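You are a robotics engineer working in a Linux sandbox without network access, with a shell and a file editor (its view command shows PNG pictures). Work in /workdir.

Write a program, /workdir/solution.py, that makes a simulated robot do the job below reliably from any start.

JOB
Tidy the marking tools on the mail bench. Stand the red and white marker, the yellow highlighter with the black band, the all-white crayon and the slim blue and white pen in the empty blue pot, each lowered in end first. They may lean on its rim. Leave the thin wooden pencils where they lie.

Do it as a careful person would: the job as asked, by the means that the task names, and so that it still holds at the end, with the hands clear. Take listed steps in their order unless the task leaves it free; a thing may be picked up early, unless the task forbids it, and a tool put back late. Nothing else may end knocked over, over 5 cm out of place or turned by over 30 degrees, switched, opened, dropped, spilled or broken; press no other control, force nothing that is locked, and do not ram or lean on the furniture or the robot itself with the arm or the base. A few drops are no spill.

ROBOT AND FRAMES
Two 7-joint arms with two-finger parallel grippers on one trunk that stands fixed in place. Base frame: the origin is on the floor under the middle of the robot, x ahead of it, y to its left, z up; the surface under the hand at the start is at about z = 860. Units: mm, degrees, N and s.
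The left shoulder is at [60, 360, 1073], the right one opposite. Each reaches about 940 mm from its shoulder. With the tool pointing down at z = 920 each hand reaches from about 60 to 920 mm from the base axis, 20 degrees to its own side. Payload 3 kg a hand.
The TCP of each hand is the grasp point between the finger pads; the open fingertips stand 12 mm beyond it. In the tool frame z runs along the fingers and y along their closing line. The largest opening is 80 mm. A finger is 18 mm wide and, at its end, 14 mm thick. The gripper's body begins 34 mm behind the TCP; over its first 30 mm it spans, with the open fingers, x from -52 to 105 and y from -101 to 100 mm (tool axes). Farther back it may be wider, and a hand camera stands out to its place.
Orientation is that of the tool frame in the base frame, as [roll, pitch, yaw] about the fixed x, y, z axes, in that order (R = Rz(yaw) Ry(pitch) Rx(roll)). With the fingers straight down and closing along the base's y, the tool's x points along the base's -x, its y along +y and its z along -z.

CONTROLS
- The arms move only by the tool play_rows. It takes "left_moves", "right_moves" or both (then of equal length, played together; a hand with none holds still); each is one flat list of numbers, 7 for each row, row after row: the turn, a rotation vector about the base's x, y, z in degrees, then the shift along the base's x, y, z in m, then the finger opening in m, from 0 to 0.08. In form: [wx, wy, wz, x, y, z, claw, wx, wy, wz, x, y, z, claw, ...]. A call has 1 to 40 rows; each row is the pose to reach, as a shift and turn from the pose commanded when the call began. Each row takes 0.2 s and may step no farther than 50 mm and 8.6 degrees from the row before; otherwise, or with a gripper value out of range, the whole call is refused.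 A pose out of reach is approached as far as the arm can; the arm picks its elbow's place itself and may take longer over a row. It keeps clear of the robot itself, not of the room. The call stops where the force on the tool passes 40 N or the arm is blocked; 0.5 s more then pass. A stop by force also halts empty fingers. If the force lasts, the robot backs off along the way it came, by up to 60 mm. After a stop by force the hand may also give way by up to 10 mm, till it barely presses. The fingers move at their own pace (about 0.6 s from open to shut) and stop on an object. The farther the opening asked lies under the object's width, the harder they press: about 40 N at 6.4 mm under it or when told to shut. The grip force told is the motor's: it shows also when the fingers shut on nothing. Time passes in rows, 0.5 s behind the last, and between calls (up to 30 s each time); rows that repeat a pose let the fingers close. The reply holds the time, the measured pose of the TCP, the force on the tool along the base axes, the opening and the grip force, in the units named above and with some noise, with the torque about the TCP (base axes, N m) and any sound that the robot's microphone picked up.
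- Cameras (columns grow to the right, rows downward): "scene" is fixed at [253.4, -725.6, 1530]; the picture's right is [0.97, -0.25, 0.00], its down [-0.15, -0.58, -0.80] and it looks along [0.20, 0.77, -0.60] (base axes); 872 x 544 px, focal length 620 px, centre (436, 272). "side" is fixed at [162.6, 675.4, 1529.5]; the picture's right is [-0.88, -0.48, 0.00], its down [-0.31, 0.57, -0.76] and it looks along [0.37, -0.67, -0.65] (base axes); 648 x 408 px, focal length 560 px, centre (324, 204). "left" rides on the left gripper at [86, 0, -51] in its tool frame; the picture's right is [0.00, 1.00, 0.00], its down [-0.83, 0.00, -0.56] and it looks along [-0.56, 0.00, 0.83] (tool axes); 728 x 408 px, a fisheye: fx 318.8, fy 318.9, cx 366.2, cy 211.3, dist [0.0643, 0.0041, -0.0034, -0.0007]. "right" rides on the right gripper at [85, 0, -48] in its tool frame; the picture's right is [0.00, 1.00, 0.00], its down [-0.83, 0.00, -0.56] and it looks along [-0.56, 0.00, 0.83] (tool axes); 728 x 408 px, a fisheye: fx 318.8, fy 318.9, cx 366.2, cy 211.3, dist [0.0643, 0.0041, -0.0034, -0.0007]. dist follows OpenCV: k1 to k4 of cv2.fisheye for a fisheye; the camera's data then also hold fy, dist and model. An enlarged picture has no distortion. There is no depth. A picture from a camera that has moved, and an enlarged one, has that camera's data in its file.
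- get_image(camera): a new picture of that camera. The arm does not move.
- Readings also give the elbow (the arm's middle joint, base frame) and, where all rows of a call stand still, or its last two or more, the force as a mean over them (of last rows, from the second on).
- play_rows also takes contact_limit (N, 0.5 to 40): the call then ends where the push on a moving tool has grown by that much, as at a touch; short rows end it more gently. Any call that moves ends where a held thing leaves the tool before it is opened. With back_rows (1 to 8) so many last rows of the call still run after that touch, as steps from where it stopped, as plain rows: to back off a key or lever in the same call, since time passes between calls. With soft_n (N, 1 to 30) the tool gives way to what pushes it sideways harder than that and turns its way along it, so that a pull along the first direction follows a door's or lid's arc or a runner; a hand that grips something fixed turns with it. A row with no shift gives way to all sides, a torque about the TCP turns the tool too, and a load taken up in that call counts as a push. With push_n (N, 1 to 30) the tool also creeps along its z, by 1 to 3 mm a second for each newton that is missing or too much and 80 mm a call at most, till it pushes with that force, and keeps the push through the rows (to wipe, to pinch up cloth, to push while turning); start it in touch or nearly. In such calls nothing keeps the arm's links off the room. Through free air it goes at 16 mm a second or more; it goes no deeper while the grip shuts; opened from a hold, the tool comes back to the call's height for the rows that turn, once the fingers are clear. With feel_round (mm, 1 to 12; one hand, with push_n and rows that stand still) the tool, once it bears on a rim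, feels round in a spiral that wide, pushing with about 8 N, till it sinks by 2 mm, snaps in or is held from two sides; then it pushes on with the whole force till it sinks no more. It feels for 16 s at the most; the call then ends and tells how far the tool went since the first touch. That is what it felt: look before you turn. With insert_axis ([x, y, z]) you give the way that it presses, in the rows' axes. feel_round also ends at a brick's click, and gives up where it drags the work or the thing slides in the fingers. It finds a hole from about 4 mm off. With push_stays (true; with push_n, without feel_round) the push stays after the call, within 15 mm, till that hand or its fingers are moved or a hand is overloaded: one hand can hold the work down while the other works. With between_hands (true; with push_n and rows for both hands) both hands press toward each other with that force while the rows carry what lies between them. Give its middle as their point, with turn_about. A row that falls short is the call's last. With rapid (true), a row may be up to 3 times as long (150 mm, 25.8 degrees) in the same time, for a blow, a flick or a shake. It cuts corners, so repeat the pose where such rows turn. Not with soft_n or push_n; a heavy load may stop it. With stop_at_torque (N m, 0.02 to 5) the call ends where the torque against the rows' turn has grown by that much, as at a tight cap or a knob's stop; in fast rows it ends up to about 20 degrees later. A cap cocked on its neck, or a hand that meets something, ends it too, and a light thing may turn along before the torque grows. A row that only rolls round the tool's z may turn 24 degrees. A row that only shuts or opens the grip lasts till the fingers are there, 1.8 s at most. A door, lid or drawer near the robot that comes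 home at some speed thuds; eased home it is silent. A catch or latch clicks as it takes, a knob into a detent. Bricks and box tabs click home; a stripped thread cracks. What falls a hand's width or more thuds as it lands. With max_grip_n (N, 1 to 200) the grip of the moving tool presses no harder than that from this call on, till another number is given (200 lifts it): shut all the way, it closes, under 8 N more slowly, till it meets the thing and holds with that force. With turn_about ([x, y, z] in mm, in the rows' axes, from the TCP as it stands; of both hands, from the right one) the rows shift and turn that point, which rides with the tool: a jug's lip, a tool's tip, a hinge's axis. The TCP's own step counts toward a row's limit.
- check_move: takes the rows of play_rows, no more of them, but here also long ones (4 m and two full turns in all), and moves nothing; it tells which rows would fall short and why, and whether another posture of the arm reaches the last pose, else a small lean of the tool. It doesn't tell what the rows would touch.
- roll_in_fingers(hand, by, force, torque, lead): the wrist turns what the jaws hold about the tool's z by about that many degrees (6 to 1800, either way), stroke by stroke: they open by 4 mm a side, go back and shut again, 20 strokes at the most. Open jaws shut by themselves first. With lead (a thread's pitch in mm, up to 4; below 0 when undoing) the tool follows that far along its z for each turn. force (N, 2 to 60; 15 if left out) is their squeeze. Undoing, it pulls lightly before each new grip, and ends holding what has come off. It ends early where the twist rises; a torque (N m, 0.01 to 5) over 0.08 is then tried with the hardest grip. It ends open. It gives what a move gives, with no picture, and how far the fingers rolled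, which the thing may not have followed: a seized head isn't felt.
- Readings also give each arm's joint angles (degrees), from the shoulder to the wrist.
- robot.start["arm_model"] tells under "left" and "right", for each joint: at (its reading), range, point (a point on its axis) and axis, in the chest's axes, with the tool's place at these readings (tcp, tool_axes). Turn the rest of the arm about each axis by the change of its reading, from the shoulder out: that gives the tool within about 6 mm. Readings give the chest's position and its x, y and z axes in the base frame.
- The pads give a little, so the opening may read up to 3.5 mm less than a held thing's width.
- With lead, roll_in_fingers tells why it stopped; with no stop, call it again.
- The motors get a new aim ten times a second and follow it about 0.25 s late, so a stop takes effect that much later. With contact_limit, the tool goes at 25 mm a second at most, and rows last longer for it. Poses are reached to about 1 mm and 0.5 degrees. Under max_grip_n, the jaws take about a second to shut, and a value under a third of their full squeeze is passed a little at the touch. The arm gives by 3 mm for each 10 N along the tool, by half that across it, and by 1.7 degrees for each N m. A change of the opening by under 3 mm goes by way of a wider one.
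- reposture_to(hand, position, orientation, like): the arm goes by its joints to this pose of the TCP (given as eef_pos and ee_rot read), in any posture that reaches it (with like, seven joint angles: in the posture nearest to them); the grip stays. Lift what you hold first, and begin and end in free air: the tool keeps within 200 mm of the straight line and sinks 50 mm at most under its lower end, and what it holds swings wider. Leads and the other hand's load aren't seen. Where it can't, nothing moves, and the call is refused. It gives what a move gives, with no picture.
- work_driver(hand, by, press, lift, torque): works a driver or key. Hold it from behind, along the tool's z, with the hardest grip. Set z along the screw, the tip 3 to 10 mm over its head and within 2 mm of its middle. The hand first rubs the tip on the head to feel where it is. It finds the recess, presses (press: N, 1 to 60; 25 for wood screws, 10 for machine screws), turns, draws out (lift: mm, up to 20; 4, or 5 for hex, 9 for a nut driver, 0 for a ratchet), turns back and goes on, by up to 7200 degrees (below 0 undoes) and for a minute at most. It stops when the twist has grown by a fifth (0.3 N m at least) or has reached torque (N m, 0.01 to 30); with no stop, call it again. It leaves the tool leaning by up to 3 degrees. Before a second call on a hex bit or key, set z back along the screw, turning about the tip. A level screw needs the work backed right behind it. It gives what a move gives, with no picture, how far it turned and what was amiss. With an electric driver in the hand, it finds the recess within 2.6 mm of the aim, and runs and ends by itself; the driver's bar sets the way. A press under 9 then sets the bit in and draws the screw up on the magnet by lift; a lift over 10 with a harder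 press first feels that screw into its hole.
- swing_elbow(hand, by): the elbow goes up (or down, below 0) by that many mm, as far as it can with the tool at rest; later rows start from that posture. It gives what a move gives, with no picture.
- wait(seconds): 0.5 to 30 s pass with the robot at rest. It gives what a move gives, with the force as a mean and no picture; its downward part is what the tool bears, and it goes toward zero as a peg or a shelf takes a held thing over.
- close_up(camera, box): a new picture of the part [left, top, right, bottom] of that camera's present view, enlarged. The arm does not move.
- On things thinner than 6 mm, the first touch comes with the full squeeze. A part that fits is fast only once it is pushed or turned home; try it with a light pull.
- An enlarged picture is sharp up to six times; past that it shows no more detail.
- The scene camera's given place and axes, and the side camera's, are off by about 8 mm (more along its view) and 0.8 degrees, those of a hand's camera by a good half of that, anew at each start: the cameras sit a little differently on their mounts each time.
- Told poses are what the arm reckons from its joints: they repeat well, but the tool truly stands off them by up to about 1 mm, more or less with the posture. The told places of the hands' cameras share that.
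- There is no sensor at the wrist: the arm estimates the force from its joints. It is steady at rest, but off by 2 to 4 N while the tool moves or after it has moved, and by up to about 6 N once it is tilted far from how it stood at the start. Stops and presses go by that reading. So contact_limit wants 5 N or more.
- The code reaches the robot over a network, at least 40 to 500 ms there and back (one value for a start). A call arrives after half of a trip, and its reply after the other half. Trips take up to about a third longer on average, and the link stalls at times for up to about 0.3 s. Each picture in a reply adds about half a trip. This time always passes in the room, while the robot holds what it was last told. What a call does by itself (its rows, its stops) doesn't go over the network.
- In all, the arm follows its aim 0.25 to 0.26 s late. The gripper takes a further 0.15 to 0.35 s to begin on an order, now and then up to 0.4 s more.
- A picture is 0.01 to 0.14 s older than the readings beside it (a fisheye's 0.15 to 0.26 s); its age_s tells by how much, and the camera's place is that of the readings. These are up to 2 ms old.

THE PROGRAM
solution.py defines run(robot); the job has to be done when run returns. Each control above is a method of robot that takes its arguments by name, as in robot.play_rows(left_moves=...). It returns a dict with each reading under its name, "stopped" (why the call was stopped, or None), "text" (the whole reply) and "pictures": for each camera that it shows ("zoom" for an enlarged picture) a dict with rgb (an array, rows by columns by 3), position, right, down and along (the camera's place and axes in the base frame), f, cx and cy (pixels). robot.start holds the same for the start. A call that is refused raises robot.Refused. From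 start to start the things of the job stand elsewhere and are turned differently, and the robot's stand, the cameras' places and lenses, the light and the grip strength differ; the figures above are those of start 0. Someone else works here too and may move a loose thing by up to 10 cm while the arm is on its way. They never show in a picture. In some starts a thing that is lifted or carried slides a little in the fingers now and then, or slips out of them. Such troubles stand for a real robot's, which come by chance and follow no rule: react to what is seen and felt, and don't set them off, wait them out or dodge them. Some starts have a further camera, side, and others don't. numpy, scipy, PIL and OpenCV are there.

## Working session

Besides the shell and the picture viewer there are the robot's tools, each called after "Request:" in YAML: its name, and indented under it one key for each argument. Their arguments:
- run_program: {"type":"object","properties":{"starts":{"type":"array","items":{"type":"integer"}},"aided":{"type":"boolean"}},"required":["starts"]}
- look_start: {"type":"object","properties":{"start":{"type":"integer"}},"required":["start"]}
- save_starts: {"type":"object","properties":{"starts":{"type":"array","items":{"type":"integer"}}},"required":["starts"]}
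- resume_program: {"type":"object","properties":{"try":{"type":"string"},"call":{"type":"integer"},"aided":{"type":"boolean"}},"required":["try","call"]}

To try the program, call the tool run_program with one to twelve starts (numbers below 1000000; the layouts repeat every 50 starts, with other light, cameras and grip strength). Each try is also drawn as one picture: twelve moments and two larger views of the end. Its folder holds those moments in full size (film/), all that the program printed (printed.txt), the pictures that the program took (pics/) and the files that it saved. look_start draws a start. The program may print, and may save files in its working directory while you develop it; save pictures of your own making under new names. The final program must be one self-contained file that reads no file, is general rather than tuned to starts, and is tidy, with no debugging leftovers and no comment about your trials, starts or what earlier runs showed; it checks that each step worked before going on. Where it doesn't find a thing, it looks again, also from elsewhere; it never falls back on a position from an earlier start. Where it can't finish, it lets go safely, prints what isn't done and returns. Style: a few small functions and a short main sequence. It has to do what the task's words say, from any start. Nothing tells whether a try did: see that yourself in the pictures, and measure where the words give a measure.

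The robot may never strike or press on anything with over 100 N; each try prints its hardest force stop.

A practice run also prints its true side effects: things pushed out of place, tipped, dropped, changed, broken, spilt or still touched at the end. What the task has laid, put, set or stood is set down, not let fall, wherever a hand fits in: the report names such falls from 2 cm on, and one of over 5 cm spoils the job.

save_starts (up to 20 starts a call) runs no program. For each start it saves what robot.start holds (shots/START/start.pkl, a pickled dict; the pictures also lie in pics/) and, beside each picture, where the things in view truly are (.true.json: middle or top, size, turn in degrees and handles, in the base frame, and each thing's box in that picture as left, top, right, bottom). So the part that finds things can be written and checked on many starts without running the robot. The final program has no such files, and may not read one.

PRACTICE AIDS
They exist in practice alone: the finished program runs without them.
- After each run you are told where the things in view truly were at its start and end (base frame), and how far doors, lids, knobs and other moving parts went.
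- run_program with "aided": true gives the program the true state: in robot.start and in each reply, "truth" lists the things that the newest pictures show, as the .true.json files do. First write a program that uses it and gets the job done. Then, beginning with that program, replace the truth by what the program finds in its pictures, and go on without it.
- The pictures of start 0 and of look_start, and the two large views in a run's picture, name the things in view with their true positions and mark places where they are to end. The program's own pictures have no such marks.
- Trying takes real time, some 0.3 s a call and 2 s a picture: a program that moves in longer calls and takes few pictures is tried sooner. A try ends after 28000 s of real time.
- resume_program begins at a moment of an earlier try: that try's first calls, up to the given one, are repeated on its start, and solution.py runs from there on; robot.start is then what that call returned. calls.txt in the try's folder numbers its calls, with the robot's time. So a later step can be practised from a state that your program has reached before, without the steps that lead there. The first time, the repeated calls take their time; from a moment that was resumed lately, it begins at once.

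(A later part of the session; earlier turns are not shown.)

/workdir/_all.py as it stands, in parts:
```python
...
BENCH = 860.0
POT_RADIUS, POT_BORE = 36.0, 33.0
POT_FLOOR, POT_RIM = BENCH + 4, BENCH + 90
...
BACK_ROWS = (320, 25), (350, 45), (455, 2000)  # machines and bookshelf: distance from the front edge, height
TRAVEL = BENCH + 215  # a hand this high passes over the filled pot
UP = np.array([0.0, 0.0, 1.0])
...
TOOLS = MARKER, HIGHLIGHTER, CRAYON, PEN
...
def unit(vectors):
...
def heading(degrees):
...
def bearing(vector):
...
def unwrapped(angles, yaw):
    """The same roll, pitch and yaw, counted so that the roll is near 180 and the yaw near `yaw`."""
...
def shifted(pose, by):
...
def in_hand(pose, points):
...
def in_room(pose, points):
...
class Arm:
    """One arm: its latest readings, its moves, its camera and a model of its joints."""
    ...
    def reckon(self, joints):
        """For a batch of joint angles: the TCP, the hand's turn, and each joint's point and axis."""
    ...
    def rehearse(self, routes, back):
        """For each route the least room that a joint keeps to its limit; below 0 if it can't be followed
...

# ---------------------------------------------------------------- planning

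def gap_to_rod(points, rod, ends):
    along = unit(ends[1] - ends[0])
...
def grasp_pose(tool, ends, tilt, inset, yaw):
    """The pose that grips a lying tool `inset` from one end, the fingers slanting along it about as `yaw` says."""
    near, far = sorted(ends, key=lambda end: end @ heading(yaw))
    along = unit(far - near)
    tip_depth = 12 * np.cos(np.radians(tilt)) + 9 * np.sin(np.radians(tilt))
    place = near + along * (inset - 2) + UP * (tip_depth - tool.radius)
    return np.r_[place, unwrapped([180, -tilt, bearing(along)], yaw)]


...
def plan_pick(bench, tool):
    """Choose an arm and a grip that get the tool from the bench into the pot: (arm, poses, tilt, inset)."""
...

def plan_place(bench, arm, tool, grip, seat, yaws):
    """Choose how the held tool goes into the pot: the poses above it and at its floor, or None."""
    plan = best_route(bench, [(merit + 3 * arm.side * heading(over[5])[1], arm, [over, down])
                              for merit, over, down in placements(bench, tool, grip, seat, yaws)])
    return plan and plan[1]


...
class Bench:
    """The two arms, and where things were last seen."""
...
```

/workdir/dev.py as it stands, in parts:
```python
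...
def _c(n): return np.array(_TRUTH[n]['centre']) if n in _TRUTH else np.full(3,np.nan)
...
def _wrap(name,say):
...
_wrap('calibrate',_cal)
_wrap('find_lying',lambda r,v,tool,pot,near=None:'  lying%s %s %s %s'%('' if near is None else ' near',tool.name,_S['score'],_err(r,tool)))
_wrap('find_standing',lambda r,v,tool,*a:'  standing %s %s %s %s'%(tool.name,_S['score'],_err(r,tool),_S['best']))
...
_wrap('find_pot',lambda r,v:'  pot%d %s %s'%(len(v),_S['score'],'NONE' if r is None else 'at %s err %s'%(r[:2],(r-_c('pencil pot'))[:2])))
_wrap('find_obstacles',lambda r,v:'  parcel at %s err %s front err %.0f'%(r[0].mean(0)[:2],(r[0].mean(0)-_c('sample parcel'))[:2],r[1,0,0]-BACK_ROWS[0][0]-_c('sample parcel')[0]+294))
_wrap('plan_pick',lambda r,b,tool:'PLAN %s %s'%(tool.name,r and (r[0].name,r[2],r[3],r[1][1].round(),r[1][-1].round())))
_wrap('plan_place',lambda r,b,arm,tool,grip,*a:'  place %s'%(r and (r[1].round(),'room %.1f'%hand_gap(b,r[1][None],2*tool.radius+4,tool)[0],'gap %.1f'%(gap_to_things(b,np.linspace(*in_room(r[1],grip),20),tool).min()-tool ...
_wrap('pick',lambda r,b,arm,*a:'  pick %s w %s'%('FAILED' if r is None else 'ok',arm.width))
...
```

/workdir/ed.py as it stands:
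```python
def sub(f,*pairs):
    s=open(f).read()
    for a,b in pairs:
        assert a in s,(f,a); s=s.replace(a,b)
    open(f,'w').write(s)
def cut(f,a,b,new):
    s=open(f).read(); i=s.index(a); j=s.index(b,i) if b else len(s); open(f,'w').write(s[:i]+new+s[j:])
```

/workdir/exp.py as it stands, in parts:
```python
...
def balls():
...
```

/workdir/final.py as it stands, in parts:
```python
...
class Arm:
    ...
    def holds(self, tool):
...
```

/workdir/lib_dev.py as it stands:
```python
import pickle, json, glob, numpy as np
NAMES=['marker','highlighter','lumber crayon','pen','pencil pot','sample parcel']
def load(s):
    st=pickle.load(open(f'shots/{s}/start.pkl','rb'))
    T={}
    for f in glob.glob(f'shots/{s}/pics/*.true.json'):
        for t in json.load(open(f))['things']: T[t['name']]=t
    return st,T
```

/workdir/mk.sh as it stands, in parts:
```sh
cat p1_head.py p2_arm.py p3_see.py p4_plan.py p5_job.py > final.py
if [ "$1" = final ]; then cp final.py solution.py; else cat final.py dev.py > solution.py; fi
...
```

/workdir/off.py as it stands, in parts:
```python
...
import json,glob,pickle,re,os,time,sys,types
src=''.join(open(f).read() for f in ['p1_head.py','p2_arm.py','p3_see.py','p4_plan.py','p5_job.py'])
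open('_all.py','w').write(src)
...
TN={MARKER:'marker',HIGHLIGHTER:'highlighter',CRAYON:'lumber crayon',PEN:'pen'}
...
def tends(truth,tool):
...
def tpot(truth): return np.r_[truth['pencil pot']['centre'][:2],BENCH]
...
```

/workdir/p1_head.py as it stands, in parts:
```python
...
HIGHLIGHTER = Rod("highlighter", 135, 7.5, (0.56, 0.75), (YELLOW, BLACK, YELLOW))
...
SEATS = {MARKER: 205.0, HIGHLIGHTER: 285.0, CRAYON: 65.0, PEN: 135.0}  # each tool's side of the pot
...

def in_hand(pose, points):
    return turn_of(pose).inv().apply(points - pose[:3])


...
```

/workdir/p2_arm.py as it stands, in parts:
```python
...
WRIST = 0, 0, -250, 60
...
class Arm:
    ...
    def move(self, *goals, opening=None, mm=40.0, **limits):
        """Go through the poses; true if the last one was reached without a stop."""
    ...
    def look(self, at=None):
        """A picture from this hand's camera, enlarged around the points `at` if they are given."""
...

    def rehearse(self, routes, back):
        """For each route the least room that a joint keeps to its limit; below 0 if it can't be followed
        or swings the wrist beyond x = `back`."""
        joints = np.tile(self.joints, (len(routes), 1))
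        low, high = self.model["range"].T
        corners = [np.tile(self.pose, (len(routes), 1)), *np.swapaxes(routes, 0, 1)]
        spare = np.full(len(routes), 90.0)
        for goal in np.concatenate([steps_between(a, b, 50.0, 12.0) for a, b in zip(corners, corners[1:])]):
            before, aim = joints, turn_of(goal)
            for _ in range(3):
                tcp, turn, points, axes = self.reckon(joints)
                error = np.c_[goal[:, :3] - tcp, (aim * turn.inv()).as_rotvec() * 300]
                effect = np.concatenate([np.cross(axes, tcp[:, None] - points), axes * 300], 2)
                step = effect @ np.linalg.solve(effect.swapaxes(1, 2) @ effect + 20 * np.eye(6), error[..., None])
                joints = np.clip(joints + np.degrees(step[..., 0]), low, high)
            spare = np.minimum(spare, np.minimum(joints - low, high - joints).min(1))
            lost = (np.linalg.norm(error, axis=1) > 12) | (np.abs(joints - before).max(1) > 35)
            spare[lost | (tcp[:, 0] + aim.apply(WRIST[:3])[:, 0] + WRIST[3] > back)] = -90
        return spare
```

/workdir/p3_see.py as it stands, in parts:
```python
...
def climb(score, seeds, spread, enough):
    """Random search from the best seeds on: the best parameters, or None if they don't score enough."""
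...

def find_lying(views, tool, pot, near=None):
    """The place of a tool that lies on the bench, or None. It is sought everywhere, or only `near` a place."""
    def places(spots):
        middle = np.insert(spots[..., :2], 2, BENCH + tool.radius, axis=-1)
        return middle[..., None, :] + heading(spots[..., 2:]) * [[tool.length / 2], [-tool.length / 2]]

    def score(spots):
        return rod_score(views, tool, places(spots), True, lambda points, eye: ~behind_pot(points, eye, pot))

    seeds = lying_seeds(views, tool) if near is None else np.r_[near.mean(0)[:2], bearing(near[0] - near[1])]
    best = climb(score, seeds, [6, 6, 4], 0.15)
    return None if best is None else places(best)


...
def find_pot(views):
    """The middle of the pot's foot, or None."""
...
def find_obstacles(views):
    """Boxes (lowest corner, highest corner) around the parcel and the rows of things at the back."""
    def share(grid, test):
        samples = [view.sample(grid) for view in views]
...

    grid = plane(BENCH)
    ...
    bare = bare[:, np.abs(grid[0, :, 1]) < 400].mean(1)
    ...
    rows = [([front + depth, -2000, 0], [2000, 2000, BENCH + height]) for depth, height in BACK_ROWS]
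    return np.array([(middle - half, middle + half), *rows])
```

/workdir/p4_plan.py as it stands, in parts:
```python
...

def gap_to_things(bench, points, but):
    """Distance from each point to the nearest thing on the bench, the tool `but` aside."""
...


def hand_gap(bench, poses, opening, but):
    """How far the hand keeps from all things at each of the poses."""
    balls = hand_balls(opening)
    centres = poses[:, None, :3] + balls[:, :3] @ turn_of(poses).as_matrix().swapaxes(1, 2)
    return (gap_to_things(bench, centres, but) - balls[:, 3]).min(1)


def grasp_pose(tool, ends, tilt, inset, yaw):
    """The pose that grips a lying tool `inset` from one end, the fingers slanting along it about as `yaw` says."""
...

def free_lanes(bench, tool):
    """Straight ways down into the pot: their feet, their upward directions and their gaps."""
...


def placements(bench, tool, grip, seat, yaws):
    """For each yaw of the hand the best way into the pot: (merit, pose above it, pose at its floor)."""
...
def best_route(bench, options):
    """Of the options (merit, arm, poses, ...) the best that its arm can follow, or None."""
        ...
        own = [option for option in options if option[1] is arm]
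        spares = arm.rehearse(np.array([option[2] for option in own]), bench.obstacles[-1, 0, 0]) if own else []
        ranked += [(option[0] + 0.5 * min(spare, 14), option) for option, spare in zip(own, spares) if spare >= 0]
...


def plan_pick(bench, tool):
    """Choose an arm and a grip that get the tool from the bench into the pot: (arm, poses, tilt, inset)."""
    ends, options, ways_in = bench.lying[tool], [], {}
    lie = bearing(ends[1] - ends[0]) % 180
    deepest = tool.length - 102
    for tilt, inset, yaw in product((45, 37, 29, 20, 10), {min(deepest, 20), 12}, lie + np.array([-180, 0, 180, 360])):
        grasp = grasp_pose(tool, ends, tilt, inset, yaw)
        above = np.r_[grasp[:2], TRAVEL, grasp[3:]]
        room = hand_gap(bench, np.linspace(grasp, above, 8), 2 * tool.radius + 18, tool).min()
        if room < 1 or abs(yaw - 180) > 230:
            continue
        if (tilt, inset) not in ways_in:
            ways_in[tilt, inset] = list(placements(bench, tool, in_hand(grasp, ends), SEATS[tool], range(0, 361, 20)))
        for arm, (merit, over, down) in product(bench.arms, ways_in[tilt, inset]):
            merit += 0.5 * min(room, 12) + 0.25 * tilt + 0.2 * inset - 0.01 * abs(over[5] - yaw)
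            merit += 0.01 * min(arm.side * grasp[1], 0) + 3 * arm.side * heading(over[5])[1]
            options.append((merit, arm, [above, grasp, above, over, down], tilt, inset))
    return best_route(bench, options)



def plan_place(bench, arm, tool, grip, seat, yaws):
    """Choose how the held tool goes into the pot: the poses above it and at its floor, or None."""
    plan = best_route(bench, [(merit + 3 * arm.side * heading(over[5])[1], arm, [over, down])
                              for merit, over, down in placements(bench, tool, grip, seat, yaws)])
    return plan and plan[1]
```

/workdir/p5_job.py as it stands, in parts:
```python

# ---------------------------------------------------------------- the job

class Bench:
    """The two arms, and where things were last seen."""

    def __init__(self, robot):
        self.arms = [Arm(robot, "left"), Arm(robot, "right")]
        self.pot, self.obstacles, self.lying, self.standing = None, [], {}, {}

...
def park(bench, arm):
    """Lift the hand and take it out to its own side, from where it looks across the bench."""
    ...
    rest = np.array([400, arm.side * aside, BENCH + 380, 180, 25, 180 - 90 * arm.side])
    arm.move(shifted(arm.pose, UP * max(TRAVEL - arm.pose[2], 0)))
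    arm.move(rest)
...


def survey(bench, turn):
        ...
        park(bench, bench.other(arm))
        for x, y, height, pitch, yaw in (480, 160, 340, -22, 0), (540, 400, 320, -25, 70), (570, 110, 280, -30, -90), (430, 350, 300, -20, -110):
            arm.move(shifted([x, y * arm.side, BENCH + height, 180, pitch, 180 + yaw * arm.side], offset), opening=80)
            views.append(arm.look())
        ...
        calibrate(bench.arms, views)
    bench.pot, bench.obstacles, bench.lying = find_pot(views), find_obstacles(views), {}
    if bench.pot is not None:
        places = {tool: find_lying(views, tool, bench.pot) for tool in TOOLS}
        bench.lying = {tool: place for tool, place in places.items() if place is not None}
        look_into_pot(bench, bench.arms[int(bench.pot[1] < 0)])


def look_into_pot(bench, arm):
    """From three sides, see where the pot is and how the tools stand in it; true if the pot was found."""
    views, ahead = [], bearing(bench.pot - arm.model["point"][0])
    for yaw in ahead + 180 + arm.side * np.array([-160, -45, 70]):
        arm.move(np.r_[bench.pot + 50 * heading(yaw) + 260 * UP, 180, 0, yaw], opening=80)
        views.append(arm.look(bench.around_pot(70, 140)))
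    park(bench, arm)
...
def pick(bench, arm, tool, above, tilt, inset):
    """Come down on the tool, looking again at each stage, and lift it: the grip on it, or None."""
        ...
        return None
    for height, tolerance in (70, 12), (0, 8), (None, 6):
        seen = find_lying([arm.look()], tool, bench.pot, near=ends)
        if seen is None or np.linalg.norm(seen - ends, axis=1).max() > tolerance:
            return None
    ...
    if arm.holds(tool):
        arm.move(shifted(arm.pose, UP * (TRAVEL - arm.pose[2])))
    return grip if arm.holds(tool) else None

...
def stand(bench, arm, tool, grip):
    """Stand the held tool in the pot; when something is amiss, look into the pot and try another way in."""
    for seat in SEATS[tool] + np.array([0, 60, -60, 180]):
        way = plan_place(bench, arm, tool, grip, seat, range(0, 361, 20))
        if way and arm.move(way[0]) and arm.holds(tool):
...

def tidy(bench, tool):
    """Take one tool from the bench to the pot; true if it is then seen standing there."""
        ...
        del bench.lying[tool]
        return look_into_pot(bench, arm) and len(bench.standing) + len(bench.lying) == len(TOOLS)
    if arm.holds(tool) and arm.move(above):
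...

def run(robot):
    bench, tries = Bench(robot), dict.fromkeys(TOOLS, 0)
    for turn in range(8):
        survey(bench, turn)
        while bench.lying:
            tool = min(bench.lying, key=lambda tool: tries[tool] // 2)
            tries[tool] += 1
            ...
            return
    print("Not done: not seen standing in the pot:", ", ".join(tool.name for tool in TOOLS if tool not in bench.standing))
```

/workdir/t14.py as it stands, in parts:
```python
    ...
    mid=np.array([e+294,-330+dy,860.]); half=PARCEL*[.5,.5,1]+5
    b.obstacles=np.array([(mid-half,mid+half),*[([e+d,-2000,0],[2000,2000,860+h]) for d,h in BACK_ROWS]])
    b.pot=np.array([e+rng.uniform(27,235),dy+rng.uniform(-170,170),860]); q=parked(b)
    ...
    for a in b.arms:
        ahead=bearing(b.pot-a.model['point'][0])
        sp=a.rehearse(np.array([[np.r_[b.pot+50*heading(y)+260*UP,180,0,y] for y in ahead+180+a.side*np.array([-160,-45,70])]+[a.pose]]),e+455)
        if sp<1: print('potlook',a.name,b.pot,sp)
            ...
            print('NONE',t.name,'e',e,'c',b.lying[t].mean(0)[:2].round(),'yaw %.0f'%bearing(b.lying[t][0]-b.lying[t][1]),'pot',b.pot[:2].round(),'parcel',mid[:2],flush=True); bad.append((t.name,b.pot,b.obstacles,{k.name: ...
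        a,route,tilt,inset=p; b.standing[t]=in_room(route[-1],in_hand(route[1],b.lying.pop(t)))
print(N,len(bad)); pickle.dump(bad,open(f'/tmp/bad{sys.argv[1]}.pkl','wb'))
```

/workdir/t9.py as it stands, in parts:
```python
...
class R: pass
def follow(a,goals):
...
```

View /tmp/m.png

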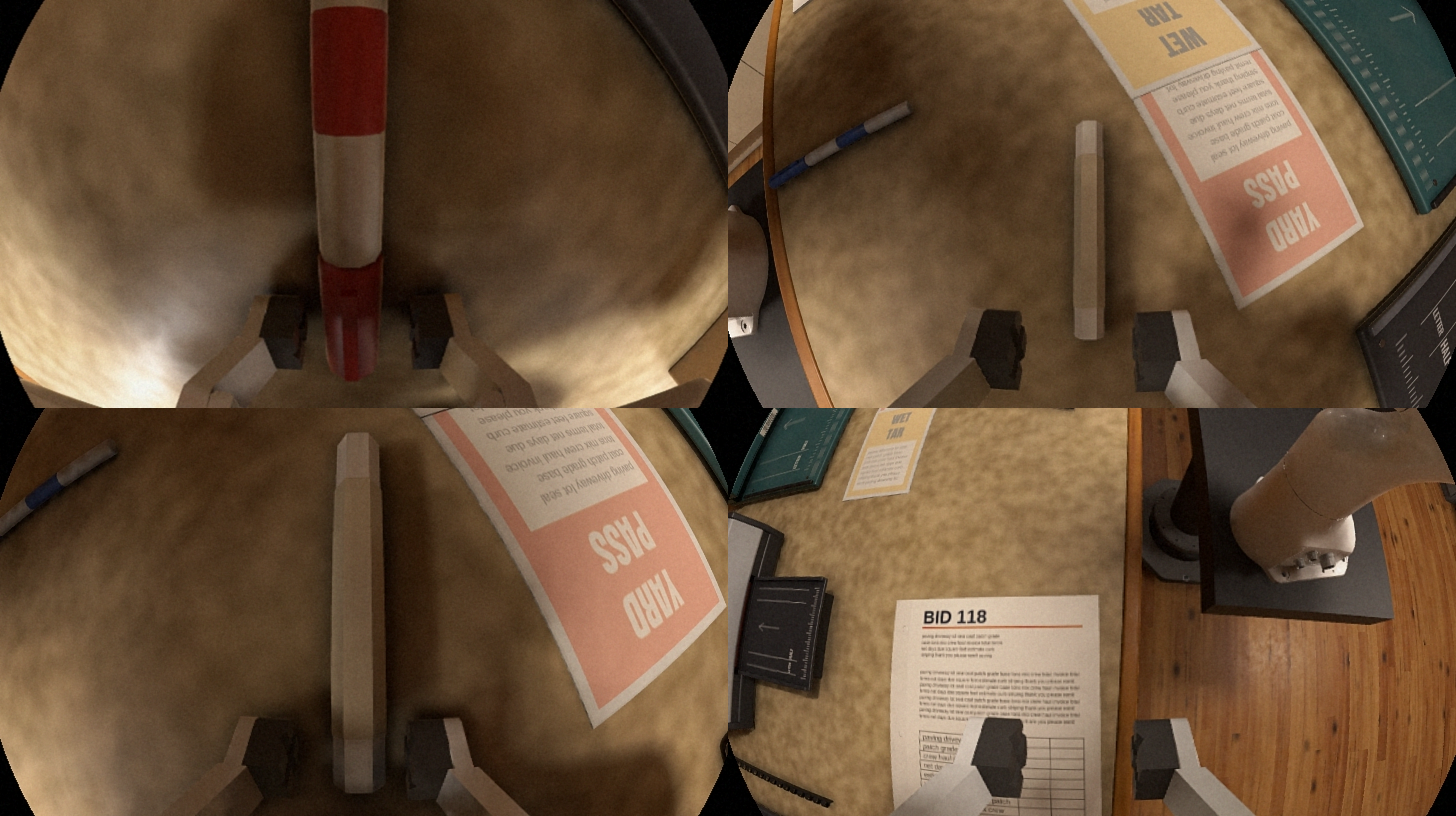

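```bash
cd /workdir; cat > e2.py <<'E'
from ed import *
sub('p1_head.py',("POT_RADIUS, POT_BORE = 36.0, 33.0","POT_RADIUS, POT_BORE = 36.0, 31.5"))
sub('p4_plan.py',("""    tip_depth = 12 * np.cos(np.radians(tilt)) + 9 * np.sin(np.radians(tilt))
    place = near + along * (inset - 2) + UP * (tip_depth - tool.radius)
    return np.r_[place, unwrapped""","""    place = np.r_[(near + along * (inset - 2))[:2], BENCH + 14 + tool.radius / 4]
    return np.r_[place, unwrapped"""),("\n\n\n\ndef plan_place","\n\n\ndef plan_place"),("\n# ---------------------------------------------------------------- planning","\n\n# ---------------------------------------------------------------- planning"))
E
python3 e2.py
cat > t16.py <<'E'
from t9 import *
import _all
Arm.can_follow=lambda s,g:True
st,T=load(1); r=R(); r.start=st
def parked(b):
    for a in b.arms:
        a.joints=np.array([-10,-30,-10,125,0,85,-100.]); tcp,turn,*_=a.reckon(a.joints[None]); a.pose=np.r_[tcp[0],unwrapped(turn.as_euler('xyz',degrees=True)[0],180-90*a.side)]
        q=follow(a,[[400,a.side*max(480,a.side*b.pot[1]+340),1240,180,25,180-90*a.side]])
N={t.name:t for t in TOOLS}
for name,pot,obs,ly,stn in pickle.load(open(sys.argv[1],'rb')):
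    b=Bench(r); b.pot=pot; b.obstacles=obs; b.lying={N[k]:v for k,v in ly.items()}; b.standing={N[k]:v for k,v in stn.items()}; parked(b)
    br=_all.best_route
    def spy(bench,options):
        print(len(options), sorted({(o[3],o[4],round(o[2][0][5]),round(o[2][-1][5]/20)*20) for o in options}))
        for arm in bench.arms:
            own=[o for o in options if o[1] is arm]
            if own:
                R_=np.array([o[2] for o in own])
                print(arm.name,'pick only',arm.rehearse(R_[:,:2],obs[-1,0,0]).max(),'place only',arm.rehearse(R_[:,3:],obs[-1,0,0]).max())
        return br(bench,options)
    _all.best_route=spy
    print(name,pot,plan_pick(b,N[name])); _all.best_route=br
E
python3 t16.py /tmp/bad1.pkl | cut -c1-1500; nproc
```

```text
748 [(10, 12, -45, -20), (10, 12, -45, 0), (10, 12, -45, 40), (10, 12, -45, 120), (10, 12, -45, 160), (10, 12, -45, 180), (10, 12, -45, 200), (10, 12, -45, 220), (10, 12, -45, 240), (10, 12, -45, 260), (10, 12, -45, 320), (10, 12, -45, 340), (10, 12, -45, 380), (10, 12, 315, -20), (10, 12, 315, 0), (10, 12, 315, 40), (10, 12, 315, 120), (10, 12, 315, 160), (10, 12, 315, 180), (10, 12, 315, 200), (10, 12, 315, 220), (10, 12, 315, 240), (10, 12, 315, 260), (10, 12, 315, 320), (10, 12, 315, 340), (10, 12, 315, 380), (10, 20, -45, -20), (10, 20, -45, 0), (10, 20, -45, 40), (10, 20, -45, 60), (10, 20, -45, 120), (10, 20, -45, 160), (10, 20, -45, 180), (10, 20, -45, 200), (10, 20, -45, 220), (10, 20, -45, 240), (10, 20, -45, 320), (10, 20, -45, 340), (10, 20, -45, 380), (10, 20, -45, 400), (10, 20, -45, 420), (10, 20, 315, -20), (10, 20, 315, 0), (10, 20, 315, 40), (10, 20, 315, 60), (10, 20, 315, 120), (10, 20, 315, 160), (10, 20, 315, 180), (10, 20, 315, 200), (10, 20, 315, 220), (10, 20, 315, 240), (10, 20, 315, 320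), (10, 20, 315, 340), (10, 20, 315, 380), (10, 20, 315, 400), (10, 20, 315, 420), (20, 12, -45, 0), (20, 12, -45, 40), (20, 12, -45, 80), (20, 12, -45, 100), (20, 12, -45, 140), (20, 12, -45, 160), (20, 12, -45, 180), (20, 12, -45, 200), (20, 12, -45, 220), (20, 12, -45, 240), (20, 12, -45, 260), (20, 12, -45, 300), (20, 12, -45, 320), (20, 12, -45, 340), (20, 12, -45, 360), (20, 12, 315, 0), (20, 12, 315, 40), (20, 12, 315, 80), (20, 12, 315, 100), (20, 12, 315, 140
left pick only -90.0 place only 49.22880973252603
right pick only -90.0 place only 43.74438480095935
pen [369.99 193.16 860.  ] None
2
```

```bash
cd /workdir; python3 - <<'E'
from t9 import *
st,T=load(1)
for n in('left','right'):
    m=st['arm_model'][n]
    for k in m: print(n,k,np.array(m[k]).tolist())
E
```

```text
left at [16.08, -0.47, 5.12, 91.06, 0.08, 89.34, 21.18]
left range [[-164.0, 164.0], [-99.0, 99.0], [-164.0, 164.0], [6.0, 174.0], [-164.0, 164.0], [-33.0, 179.0], [-209.0, 119.0]]
left point [[60.0, 360.0, 0.0], [60.0, 360.0, 0.0], [57.5, 360.7, 316.0], [134.4, 330.9, 316.7], [493.2, 191.6, 395.2], [493.2, 191.6, 395.2], [575.3, 159.7, 288.3]]
left axis [[0.0, 0.0, -1.0], [0.277, 0.9609, 0.0], [0.0078, -0.0023, -1.0], [0.3617, 0.9323, 0.0007], [-0.9323, 0.3616, 0.0104], [0.3617, 0.9323, -0.0006], [-0.0008, 0.0009, 1.0]]
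left slides [False, False, False, False, False, False, False]
left tcp [575.4, 159.6, 188.3]
left tool_axes [[-1.0, 0.0005, -0.0008], [0.0005, 1.0, -0.0009], [0.0008, -0.0009, -1.0]]
right at [1.76, -31.39, -1.78, 132.59, -0.93, 78.8, 0.46]
right range [[-164.0, 164.0], [-99.0, 99.0], [-164.0, 164.0], [6.0, 174.0], [-164.0, 164.0], [-33.0, 179.0], [-209.0, 119.0]]
right point [[60.0, -360.0, 0.0], [60.0, -360.0, 0.0], [-104.5, -365.1, 269.7], [-34.1, -365.5, 312.7], [358.6, -363.9, 319.0], [358.6, -363.9, 319.0], [446.6, -363.2, 212.0]]
right axis [[0.0, 0.0, 1.0], [-0.0308, 0.9995, 0.0], [-0.5207, -0.016, 0.8536], [-0.0043, 0.9999, 0.0162], [0.9809, 0.0074, -0.1944], [-0.0075, 1.0, 0.0003], [-0.0001, 0.0003, -1.0]]
right slides [False, False, False, False, False, False, False]
right tcp [446.6, -363.1, 112.0]
right tool_axes [[-1.0, 0.0005, 0.0001], [0.0005, 1.0, 0.0003], [-0.0001, 0.0003, -1.0]]
```

```bash
cd /workdir; cat > e3.py <<'E'
from ed import *
sub('p2_arm.py',
('''    def rehearse(self, routes, back):
        """For each route the least room that a joint keeps to its limit; below 0 if it can't be followed
        or swings the wrist beyond x = `back`."""''','''    def rehearse(self, routes, bench):
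        """For each route the least room that a joint keeps to its limit; below 0 if it can't be followed
        or if the wrist or forearm would touch something."""'''),
('''            spare[lost | (tcp[:, 0] + aim.apply(WRIST[:3])[:, 0] + WRIST[3] > back)] = -90
''','''            elbow, wrist = points[:, 3], points[:, 5]
            links = np.array([tcp + aim.apply(WRIST[:3])] + [wrist + side * axes[:, 5] + share * (elbow - wrist)
                                                             for side in (-65, 0, 65) for share in (0, 0.3)])
            room = np.minimum(gap_to_things(bench, links), links[..., 2] - BENCH).min(0)
            spare[lost | (room < WRIST[3])] = -90
'''))
sub('p3_see.py',
("def find_lying(views, tool, pot, near=None):","def find_lying(views, tool, pot, enough, near=None):"),
("climb(score, seeds, [6, 6, 4], 0.15)","climb(score, seeds, [6, 6, 4], enough)"),
('''"""Boxes (lowest corner, highest corner) around the parcel and the rows of things at the back."""''','''"""The x of the bench's front edge, and boxes (two corners each) around the parcel and the things at the back."""'''),
("return np.array([(middle - half, middle + half), *rows])","return front, np.array([(middle - half, middle + half), *rows])"))
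sub('p4_plan.py',
("def gap_to_things(bench, points, but):","def gap_to_things(bench, points, but=None):"),
('''    """How far the hand keeps from all things at each of the poses."""''','''    """How far the hand keeps from all things, and its body from the bench, at each of the poses."""'''),
('''    return (gap_to_things(bench, centres, but) - balls[:, 3]).min(1)
''','''    heights = np.where(balls[:, 2] < -34, centres[..., 2] - BENCH, np.inf)
    return (np.minimum(gap_to_things(bench, centres, but), heights) - balls[:, 3]).min(1)
'''),
("bench.obstacles[-1, 0, 0]) if own","bench) if own"),
('''def free_lanes(''','''def lift_pose(bench, tool, grasp):
    """The pose to which a tool is lifted: well in from the bench's edge, unless something is in the way."""
    line = np.linspace(*bench.lying[tool], 12)
    lift = np.array([max(bench.front + 100 - line[:, 0].mean(), 0), 0, TRAVEL - grasp[2]])
    room = min(hand_gap(bench, np.linspace(grasp, shifted(grasp, lift), 12), 2 * tool.radius, tool).min(),
               gap_to_things(bench, np.linspace(line, line + lift, 12), tool).min() - tool.radius)
    return shifted(grasp, lift if room > 7 else lift * UP)


def free_lanes('''),
('''    deepest = tool.length - 102
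    for tilt, inset, yaw in product((45, 37, 29, 20, 10), {min(deepest, 20), 12}, lie + np.array([-180, 0, 180, 360])):
''','''    insets = [inset for inset in (12, 20, 30) if tool.length - inset > 100]
    for tilt, inset, yaw in product((45, 37, 29, 20, 10), insets, lie + np.array([-180, 0, 180, 360])):
'''),
("0.25 * tilt + 0.2 * inset -","0.25 * tilt - 0.2 * abs(inset - 20) -"))
sub('p5_job.py',
("self.pot, self.obstacles, self.lying, self.standing = None, [], {}, {}","self.pot, self.front, self.obstacles, self.lying, self.standing = None, None, [], {}, {}"),
('''        for x, y, height, pitch, yaw in (480, 160, 340, -22, 0), (540, 400, 320, -25, 70), (570, 110, 280, -30, -90), (430, 350, 300, -20, -110):
''','''        for x, y, height, pitch, yaw in LOOKOUTS:
'''),
("# ---------------------------------------------------------------- the job\n\n","# ---------------------------------------------------------------- the job\n\nLOOKOUTS = (480, 160, 340, -22, 0), (540, 400, 320, -25, 70), (570, 110, 280, -30, -90), (430, 350, 300, -20, -110)\n\n\n"),
('''    bench.pot, bench.obstacles, bench.lying = find_pot(views), find_obstacles(views), {}
    if bench.pot is not None:
        places = {tool: find_lying(views, tool, bench.pot) for tool in TOOLS}
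''','''    bench.front, bench.obstacles = find_obstacles(views)
    bench.pot, bench.lying = find_pot(views), {}
    if bench.pot is not None:
        places = {tool: find_lying(views, tool, bench.pot, 0.15) for tool in TOOLS if tool not in bench.standing}
'''),
("look_into_pot(bench, bench.arms[int(bench.pot[1] < 0)])","look_into_pot(bench)"),
('''def look_into_pot(bench, arm):
    """From three sides, see where the pot is and how the tools stand in it; true if the pot was found."""
    views, ahead = [], bearing(bench.pot - arm.model["point"][0])
    for yaw in ahead + 180 + arm.side * np.array([-160, -45, 70]):
        arm.move(np.r_[bench.pot + 50 * heading(yaw) + 260 * UP, 180, 0, yaw], opening=80)
''','''def look_into_pot(bench, arm=None):
    """From three sides, see where the pot is and how the tools stand in it; true if the pot was found."""
    arm = arm or bench.arms[int(bench.pot[1] < 0)]
    views, stretch = [], (bench.pot - arm.model["point"][0]) * [1, 1, 0]
    middle = bench.pot + 260 * UP - unit(stretch) * max(np.linalg.norm(stretch) - 640, 0)
    for yaw in bearing(stretch) + 180 + arm.side * np.array([-160, -45, 70]):
        arm.move(np.r_[middle + 50 * heading(yaw), 180, 0, yaw], opening=80)
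'''),
('''    for height, tolerance in (70, 12), (0, 8), (None, 6):
        seen = find_lying([arm.look()], tool, bench.pot, near=ends)
''','''    for height, enough, tolerance in (70, 0.13, 12), (0, 0.1, 8), (None, 0.05, 6):  # the hand's shadow deepens
        seen = find_lying([arm.look()], tool, bench.pot, enough, near=ends)
'''),
("arm.move(shifted(arm.pose, UP * (TRAVEL - arm.pose[2])))\n    return grip","arm.move(lift_pose(bench, tool, arm.pose))\n    return grip"),
("return look_into_pot(bench, arm) and","return look_into_pot(bench) and"),
("range(8):","range(12):"),("tries[tool] // 2","tries[tool] // 4"),
('''    print("Not done: not seen standing in the pot:", ", ".join(tool.name for tool in TOOLS if tool not in bench.standing))''','''    missing = [tool.name for tool in TOOLS if tool not in bench.standing]
    print("Not done: not seen standing in the pot:", ", ".join(missing))'''))
sub('dev.py',("lambda r,v,tool,pot,near=None:","lambda r,v,tool,pot,enough,near=None:"),
("(r[0].mean(0)[:2],(r[0].mean(0)-_c('sample parcel'))[:2],r[1,0,0]-BACK_ROWS[0][0]-","(r[1][0].mean(0)[:2],(r[1][0].mean(0)-_c('sample parcel'))[:2],r[0]-"))
sub('t14.py',("b.obstacles=np.array","b.front=e; b.obstacles=np.array"),("ahead=bearing(b.pot-a.model['point'][0])","sv=(b.pot-a.model['point'][0])*[1,1,0]; ahead=bearing(sv); mm=b.pot-unit(sv)*max(np.linalg.norm(sv)-640,0)"),("np.r_[b.pot+50","np.r_[mm+50"),("e+455)","b)"),
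("a,route,tilt,inset=p;","a,route,tilt,inset=p; ST.append((TOOLS.index(t),tilt,inset,hand_gap(b,route[-1][None],2*t.radius+4,t)[0],gap_to_things(b,np.linspace(*in_room(route[-1],in_hand(route[1],b.lying[t])),20),t).min()-t.radius));"),("N=0;","N=0; ST=[];"),
("print(N,len(bad));","ST=np.array(ST)\nfor i in range(4): print(TOOLS[i].name,np.percentile(ST[ST[:,0]==i,1:],[0,10,50],axis=0).T.round(1).tolist())\nprint(N,len(bad));"))
sub('t16.py',("obs[-1,0,0]","bench"),("print(len(options), sorted({(o[3],o[4],round(o[2][0][5]),round(o[2][-1][5]/20)*20) for o in options}))","print(len(options), sorted({(o[3],o[4],round(o[2][0][5])) for o in options}))"))
E
python3 e3.py; sh mk.sh; (OMP_NUM_THREADS=1 timeout 560 python3 t14.py 1 35 > o1.txt 2>&1 &) ; sleep 3; time OMP_NUM_THREADS=1 timeout 560 python3 t14.py 2 35; cat o1.txt
```

```text
756 final.py
(array([  -6.,  -30.,  -19.,  123.,   14.,   96., -112.]), 0)
NONE highlighter e 256 c [ 457. -111.] yaw -19 pot [441.  26.] parcel [ 550. -230.]
marker [[29.0, 37.0, 45.0], [12.0, 20.0, 20.0], [10.6, 10.6, 11.2], [7.2, 7.2, 7.2]]
highlighter [[20.0, 39.4, 45.0], [20.0, 20.0, 20.0], [4.3, 6.4, 6.4], [6.3, 6.3, 6.3]]
crayon [[10.0, 20.0, 45.0], [12.0, 12.0, 12.0], [-1.7, 1.5, 2.3], [3.6, 5.2, 5.2]]
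pen [[29.0, 37.0, 45.0], [12.0, 12.0, 20.0], [-1.6, -1.6, 4.3], [3.5, 3.6, 3.6]]
140 1
real	7m56.289s
user	7m53.132s
sys	0m0.167s
```

```bash
cd /workdir; sleep 20; cat o1.txt; python3 t16.py /tmp/bad2.pkl | cut -c1-600;  python3 t16.py /tmp/bad1.pkl | cut -c1-600; python3 - <<'E'
from t9 import *
for s in range(20):
    try: st,T=load(s)
    except Exception as e: print(s,e); continue
    pot=tpot(T); pc=np.array(T['sample parcel']['centre']); out=[]
    for t in TOOLS:
        if TN[t] not in T: out.append(None); continue
        L=np.linspace(*tends(T,t),30)
        out.append((int(np.linalg.norm((L-pot)[:,:2],axis=1).min()-36-t.radius), int(np.linalg.norm(np.maximum(np.abs(L-pc)[:,:2]-[50,70],0),axis=1).min()-t.radius), int(L[:,0].mean()-pc[0]+294)))
    print(s,int(pc[0]-294),pot[:2],out)
E
```

```text
(array([  -6.,  -30.,  -19.,  123.,   14.,   96., -112.]), 0)
marker [[29.0, 37.0, 45.0], [12.0, 20.0, 20.0], [6.5, 10.6, 11.0], [7.2, 7.2, 7.2]]
highlighter [[20.0, 37.0, 45.0], [12.0, 20.0, 20.0], [5.7, 6.4, 6.4], [3.5, 6.3, 6.3]]
crayon [[10.0, 32.2, 45.0], [12.0, 12.0, 12.0], [-0.0, 1.5, 1.5], [2.7, 5.2, 5.2]]
pen [[10.0, 32.2, 45.0], [12.0, 12.0, 20.0], [-1.6, -1.6, 5.3], [3.5, 3.6, 3.6]]
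140 0
0 []
highlighter [440.76  25.93 860.  ] None
0 256 [323. -13.] [(139, 63, 156), (99, 59, 227), (169, 405, 79), (163, 213, 232)]
1 256 [ 391. -145.] [(45, 186, 245), (31, 104, 115), (67, 223, 23), (246, 401, 113)]
2 306 [529.  31.] [(183, 277, -6), (174, 27, 184), (125, 243, 40), (110, 386, 114)]
3 456 [ 630. -120.] [(118, 222, 1), (92, 13, 156), (330, 367, 95), (267, 292, 193)]
4 256 [350. 183.] [(106, 196, 215), (564, 160, 29), (202, 180, 73), (98, 554, 81)]
5 306 [347. 136.] [(224, 198, 32), (390, 147, 53), (143, 226, 235), (158, 466, 152)]
6 256 [481. -41.] [(39, 241, 119), (305, 102, 118), (156, 359, 198), (377, 579, 131)]
7 256 [318. 109.] [(71, 269, 16), (381, 49, 161), (96, 247, 238), (184, 504, 193)]
8 306 [ 533. -109.] [(77, 168, 53), (239, 77, 168), (205, 392, 203), (387, 574, 65)]
9 256 [363. -83.] [(160, 94, 83), (96, 75, 128), (161, 369, 203), (58, 315, 28)]
10 256 [471. 105.] [(292, 32, 175), (321, 117, 73), (99, 188, 116), (240, 560, 73)]
11 256 [368. 141.] [(186, 52, 198), (342, 69, 118), (126, 532, 53), (59, 306, 209)]
12 256 [327. 116.] [(82, 234, 13), (220, 45, 138), (117, 149, 246), (174, 541, 76)]
13 306 [499.  40.] [(123, 282, 15), (157, 119, 89), (261, 502, 137), (31, 268, 230)]
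14 356 [512. -51.] [(58, 40, 199), (323, 182, 37), (213, 518, 8), (81, 348, 240)]
15 256 [283. -93.] [(137, 61, 191), (221, 158, 79), (157, 194, 238), (267, 443, 105)]
16 306 [382. 274.] [(155, 242, 9), (558, 137, 43), (188, 216, 239), (32, 419, 156)]
17 256 [426.  34.] [(47, 164, 104), (272, 109, 109), (65, 344, 180), (327, 617, 72)]
18 256 [453. 138.] [(189, 102, 153), (335, 48, 185), (112, 258, 56), (163, 548, 191)]
19 256 [312. 239.] [(244, 144, 118), (326, 204, 14), (37, 289, 78), (36, 448, 184)]
```

```bash
cd /workdir; cat > e4.py <<'E'
from ed import *
sub('p1_head.py',('''def in_hand(''','''def raised(pose):
    return shifted(pose, UP * max(TRAVEL - pose[2], 0))


def in_hand('''))
sub('p4_plan.py',('''def lift_pose(''','''def grasps(bench, tool, tilts, insets):
    """The grasps of a lying tool for which the hand has room: (merit, pose, tilt, inset)."""
    ends = bench.lying[tool]
    yaws = bearing(ends[1] - ends[0]) + np.arange(-180, 541, 180)
    for tilt, inset, yaw in product(tilts, insets, yaws[np.abs(yaws - 180) < 230]):
        grasp = grasp_pose(tool, ends, tilt, inset, yaw)
        room = hand_gap(bench, np.linspace(grasp, raised(grasp), 8), 2 * tool.radius + 18, tool).min()
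        if room > 1:
            yield 0.5 * min(room, 12) + 0.25 * tilt, grasp, tilt, inset


def lift_pose('''))
cut('p4_plan.py','def plan_pick(','def plan_place(','''def plan_pick(bench, tool):
    """Choose an arm and a grasp that get the tool from the bench into the pot: (arm, poses, tilt, inset), or None."""
    options, ways_in = [], {}
    insets = [inset for inset in (12, 20, 30) if tool.length - inset > 100]
    for ease, grasp, tilt, inset in grasps(bench, tool, (45, 37, 29, 20, 10), insets):
        if (tilt, inset) not in ways_in:
            ways_in[tilt, inset] = list(placements(bench, tool, in_hand(grasp, bench.lying[tool]), SEATS[tool], YAWS))
        for arm, (merit, over, down) in product(bench.arms, ways_in[tilt, inset]):
            merit += ease - 0.2 * abs(inset - 20) - 0.01 * abs(over[5] - grasp[5])
            merit += 0.01 * min(arm.side * grasp[1], 0) + 3 * arm.side * heading(over[5])[1]
            options.append((merit, arm, [raised(grasp), grasp, raised(grasp), over, down], tilt, inset))
    return best_route(bench, options)


def plan_shift(bench, tool):
    """The same for a tool that is hemmed in: an upright grasp that only takes it to the freest spot of the bench."""
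    spots = np.array([(bench.front + x, y, BENCH) for x in (110, 170) for y in range(-250, 251, 25)])
    shift = (spots[gap_to_things(bench, spots, tool).argmax()] - bench.lying[tool].mean(0)) * [1, 1, 0]
    options = []
    for arm, (ease, grasp, tilt, inset) in product(bench.arms, grasps(bench, tool, [0], range(15, 80, 12))):
        down = shifted(grasp, shift)
        options.append((ease + 0.02 * inset, arm, [raised(grasp), grasp, raised(grasp), raised(down), down], tilt, inset))
    return best_route(bench, options)


''')
sub('p4_plan.py',("# ---------------------------------------------------------------- planning\n\n","# ---------------------------------------------------------------- planning\n\nYAWS = range(0, 361, 20)\n\n\n"))
sub('p5_job.py',("seat, range(0, 361, 20))","seat, YAWS)"),("arm.move(shifted(arm.pose, UP * max(TRAVEL - arm.pose[2], 0)))","arm.move(raised(arm.pose))"))
cut('p5_job.py','def tidy(','def run(','''def lay_down(bench, arm, tool, pose):
    """Set the tool down at this pose if the hand holds it, then open the hand and take it away."""
    if arm.holds(tool):
        arm.move(raised(arm.pose), raised(pose))
        arm.move(pose, contact_limit=8)
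    arm.move(opening=2 * tool.radius + 18)
    park(bench, arm)


def tidy(bench, tool):
    """Take one tool from the bench to the pot; true if it is then seen standing there."""
    direct = plan_pick(bench, tool)
    plan = direct or plan_shift(bench, tool)
    if plan is None:
        return False
    arm, (above, grasp, *_, down), tilt, inset = plan
    grip = pick(bench, arm, tool, above, tilt, inset)
    if direct and grip is not None and stand(bench, arm, tool, grip):
        del bench.lying[tool]
        park(bench, arm)
        return look_into_pot(bench) and len(bench.standing) + len(bench.lying) == len(TOOLS)
    lay_down(bench, arm, tool, grasp if direct else down)
    return False


''')
sub('dev.py',("_wrap('plan_place'","_wrap('plan_shift',lambda r,b,tool:'SHIFT %s %s'%(tool.name,r and (r[0].name,r[2],r[3],r[1][1].round(),r[1][-1].round())))\n_wrap('plan_place'"))
E
python3 e4.py; sh mk.sh; cat >> solution.py <<'E'
_pp=plan_pick; _F=[]
def plan_pick(b,t):
    if t==HIGHLIGHTER and not _F and b.front>400: _F.append(1); return None
    return _pp(b,t)
E
awk 'length>120' final.py
```

```text
787 final.py
        options.append((ease + 0.02 * inset, arm, [raised(grasp), grasp, raised(grasp), raised(down), down], tilt, inset))
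```

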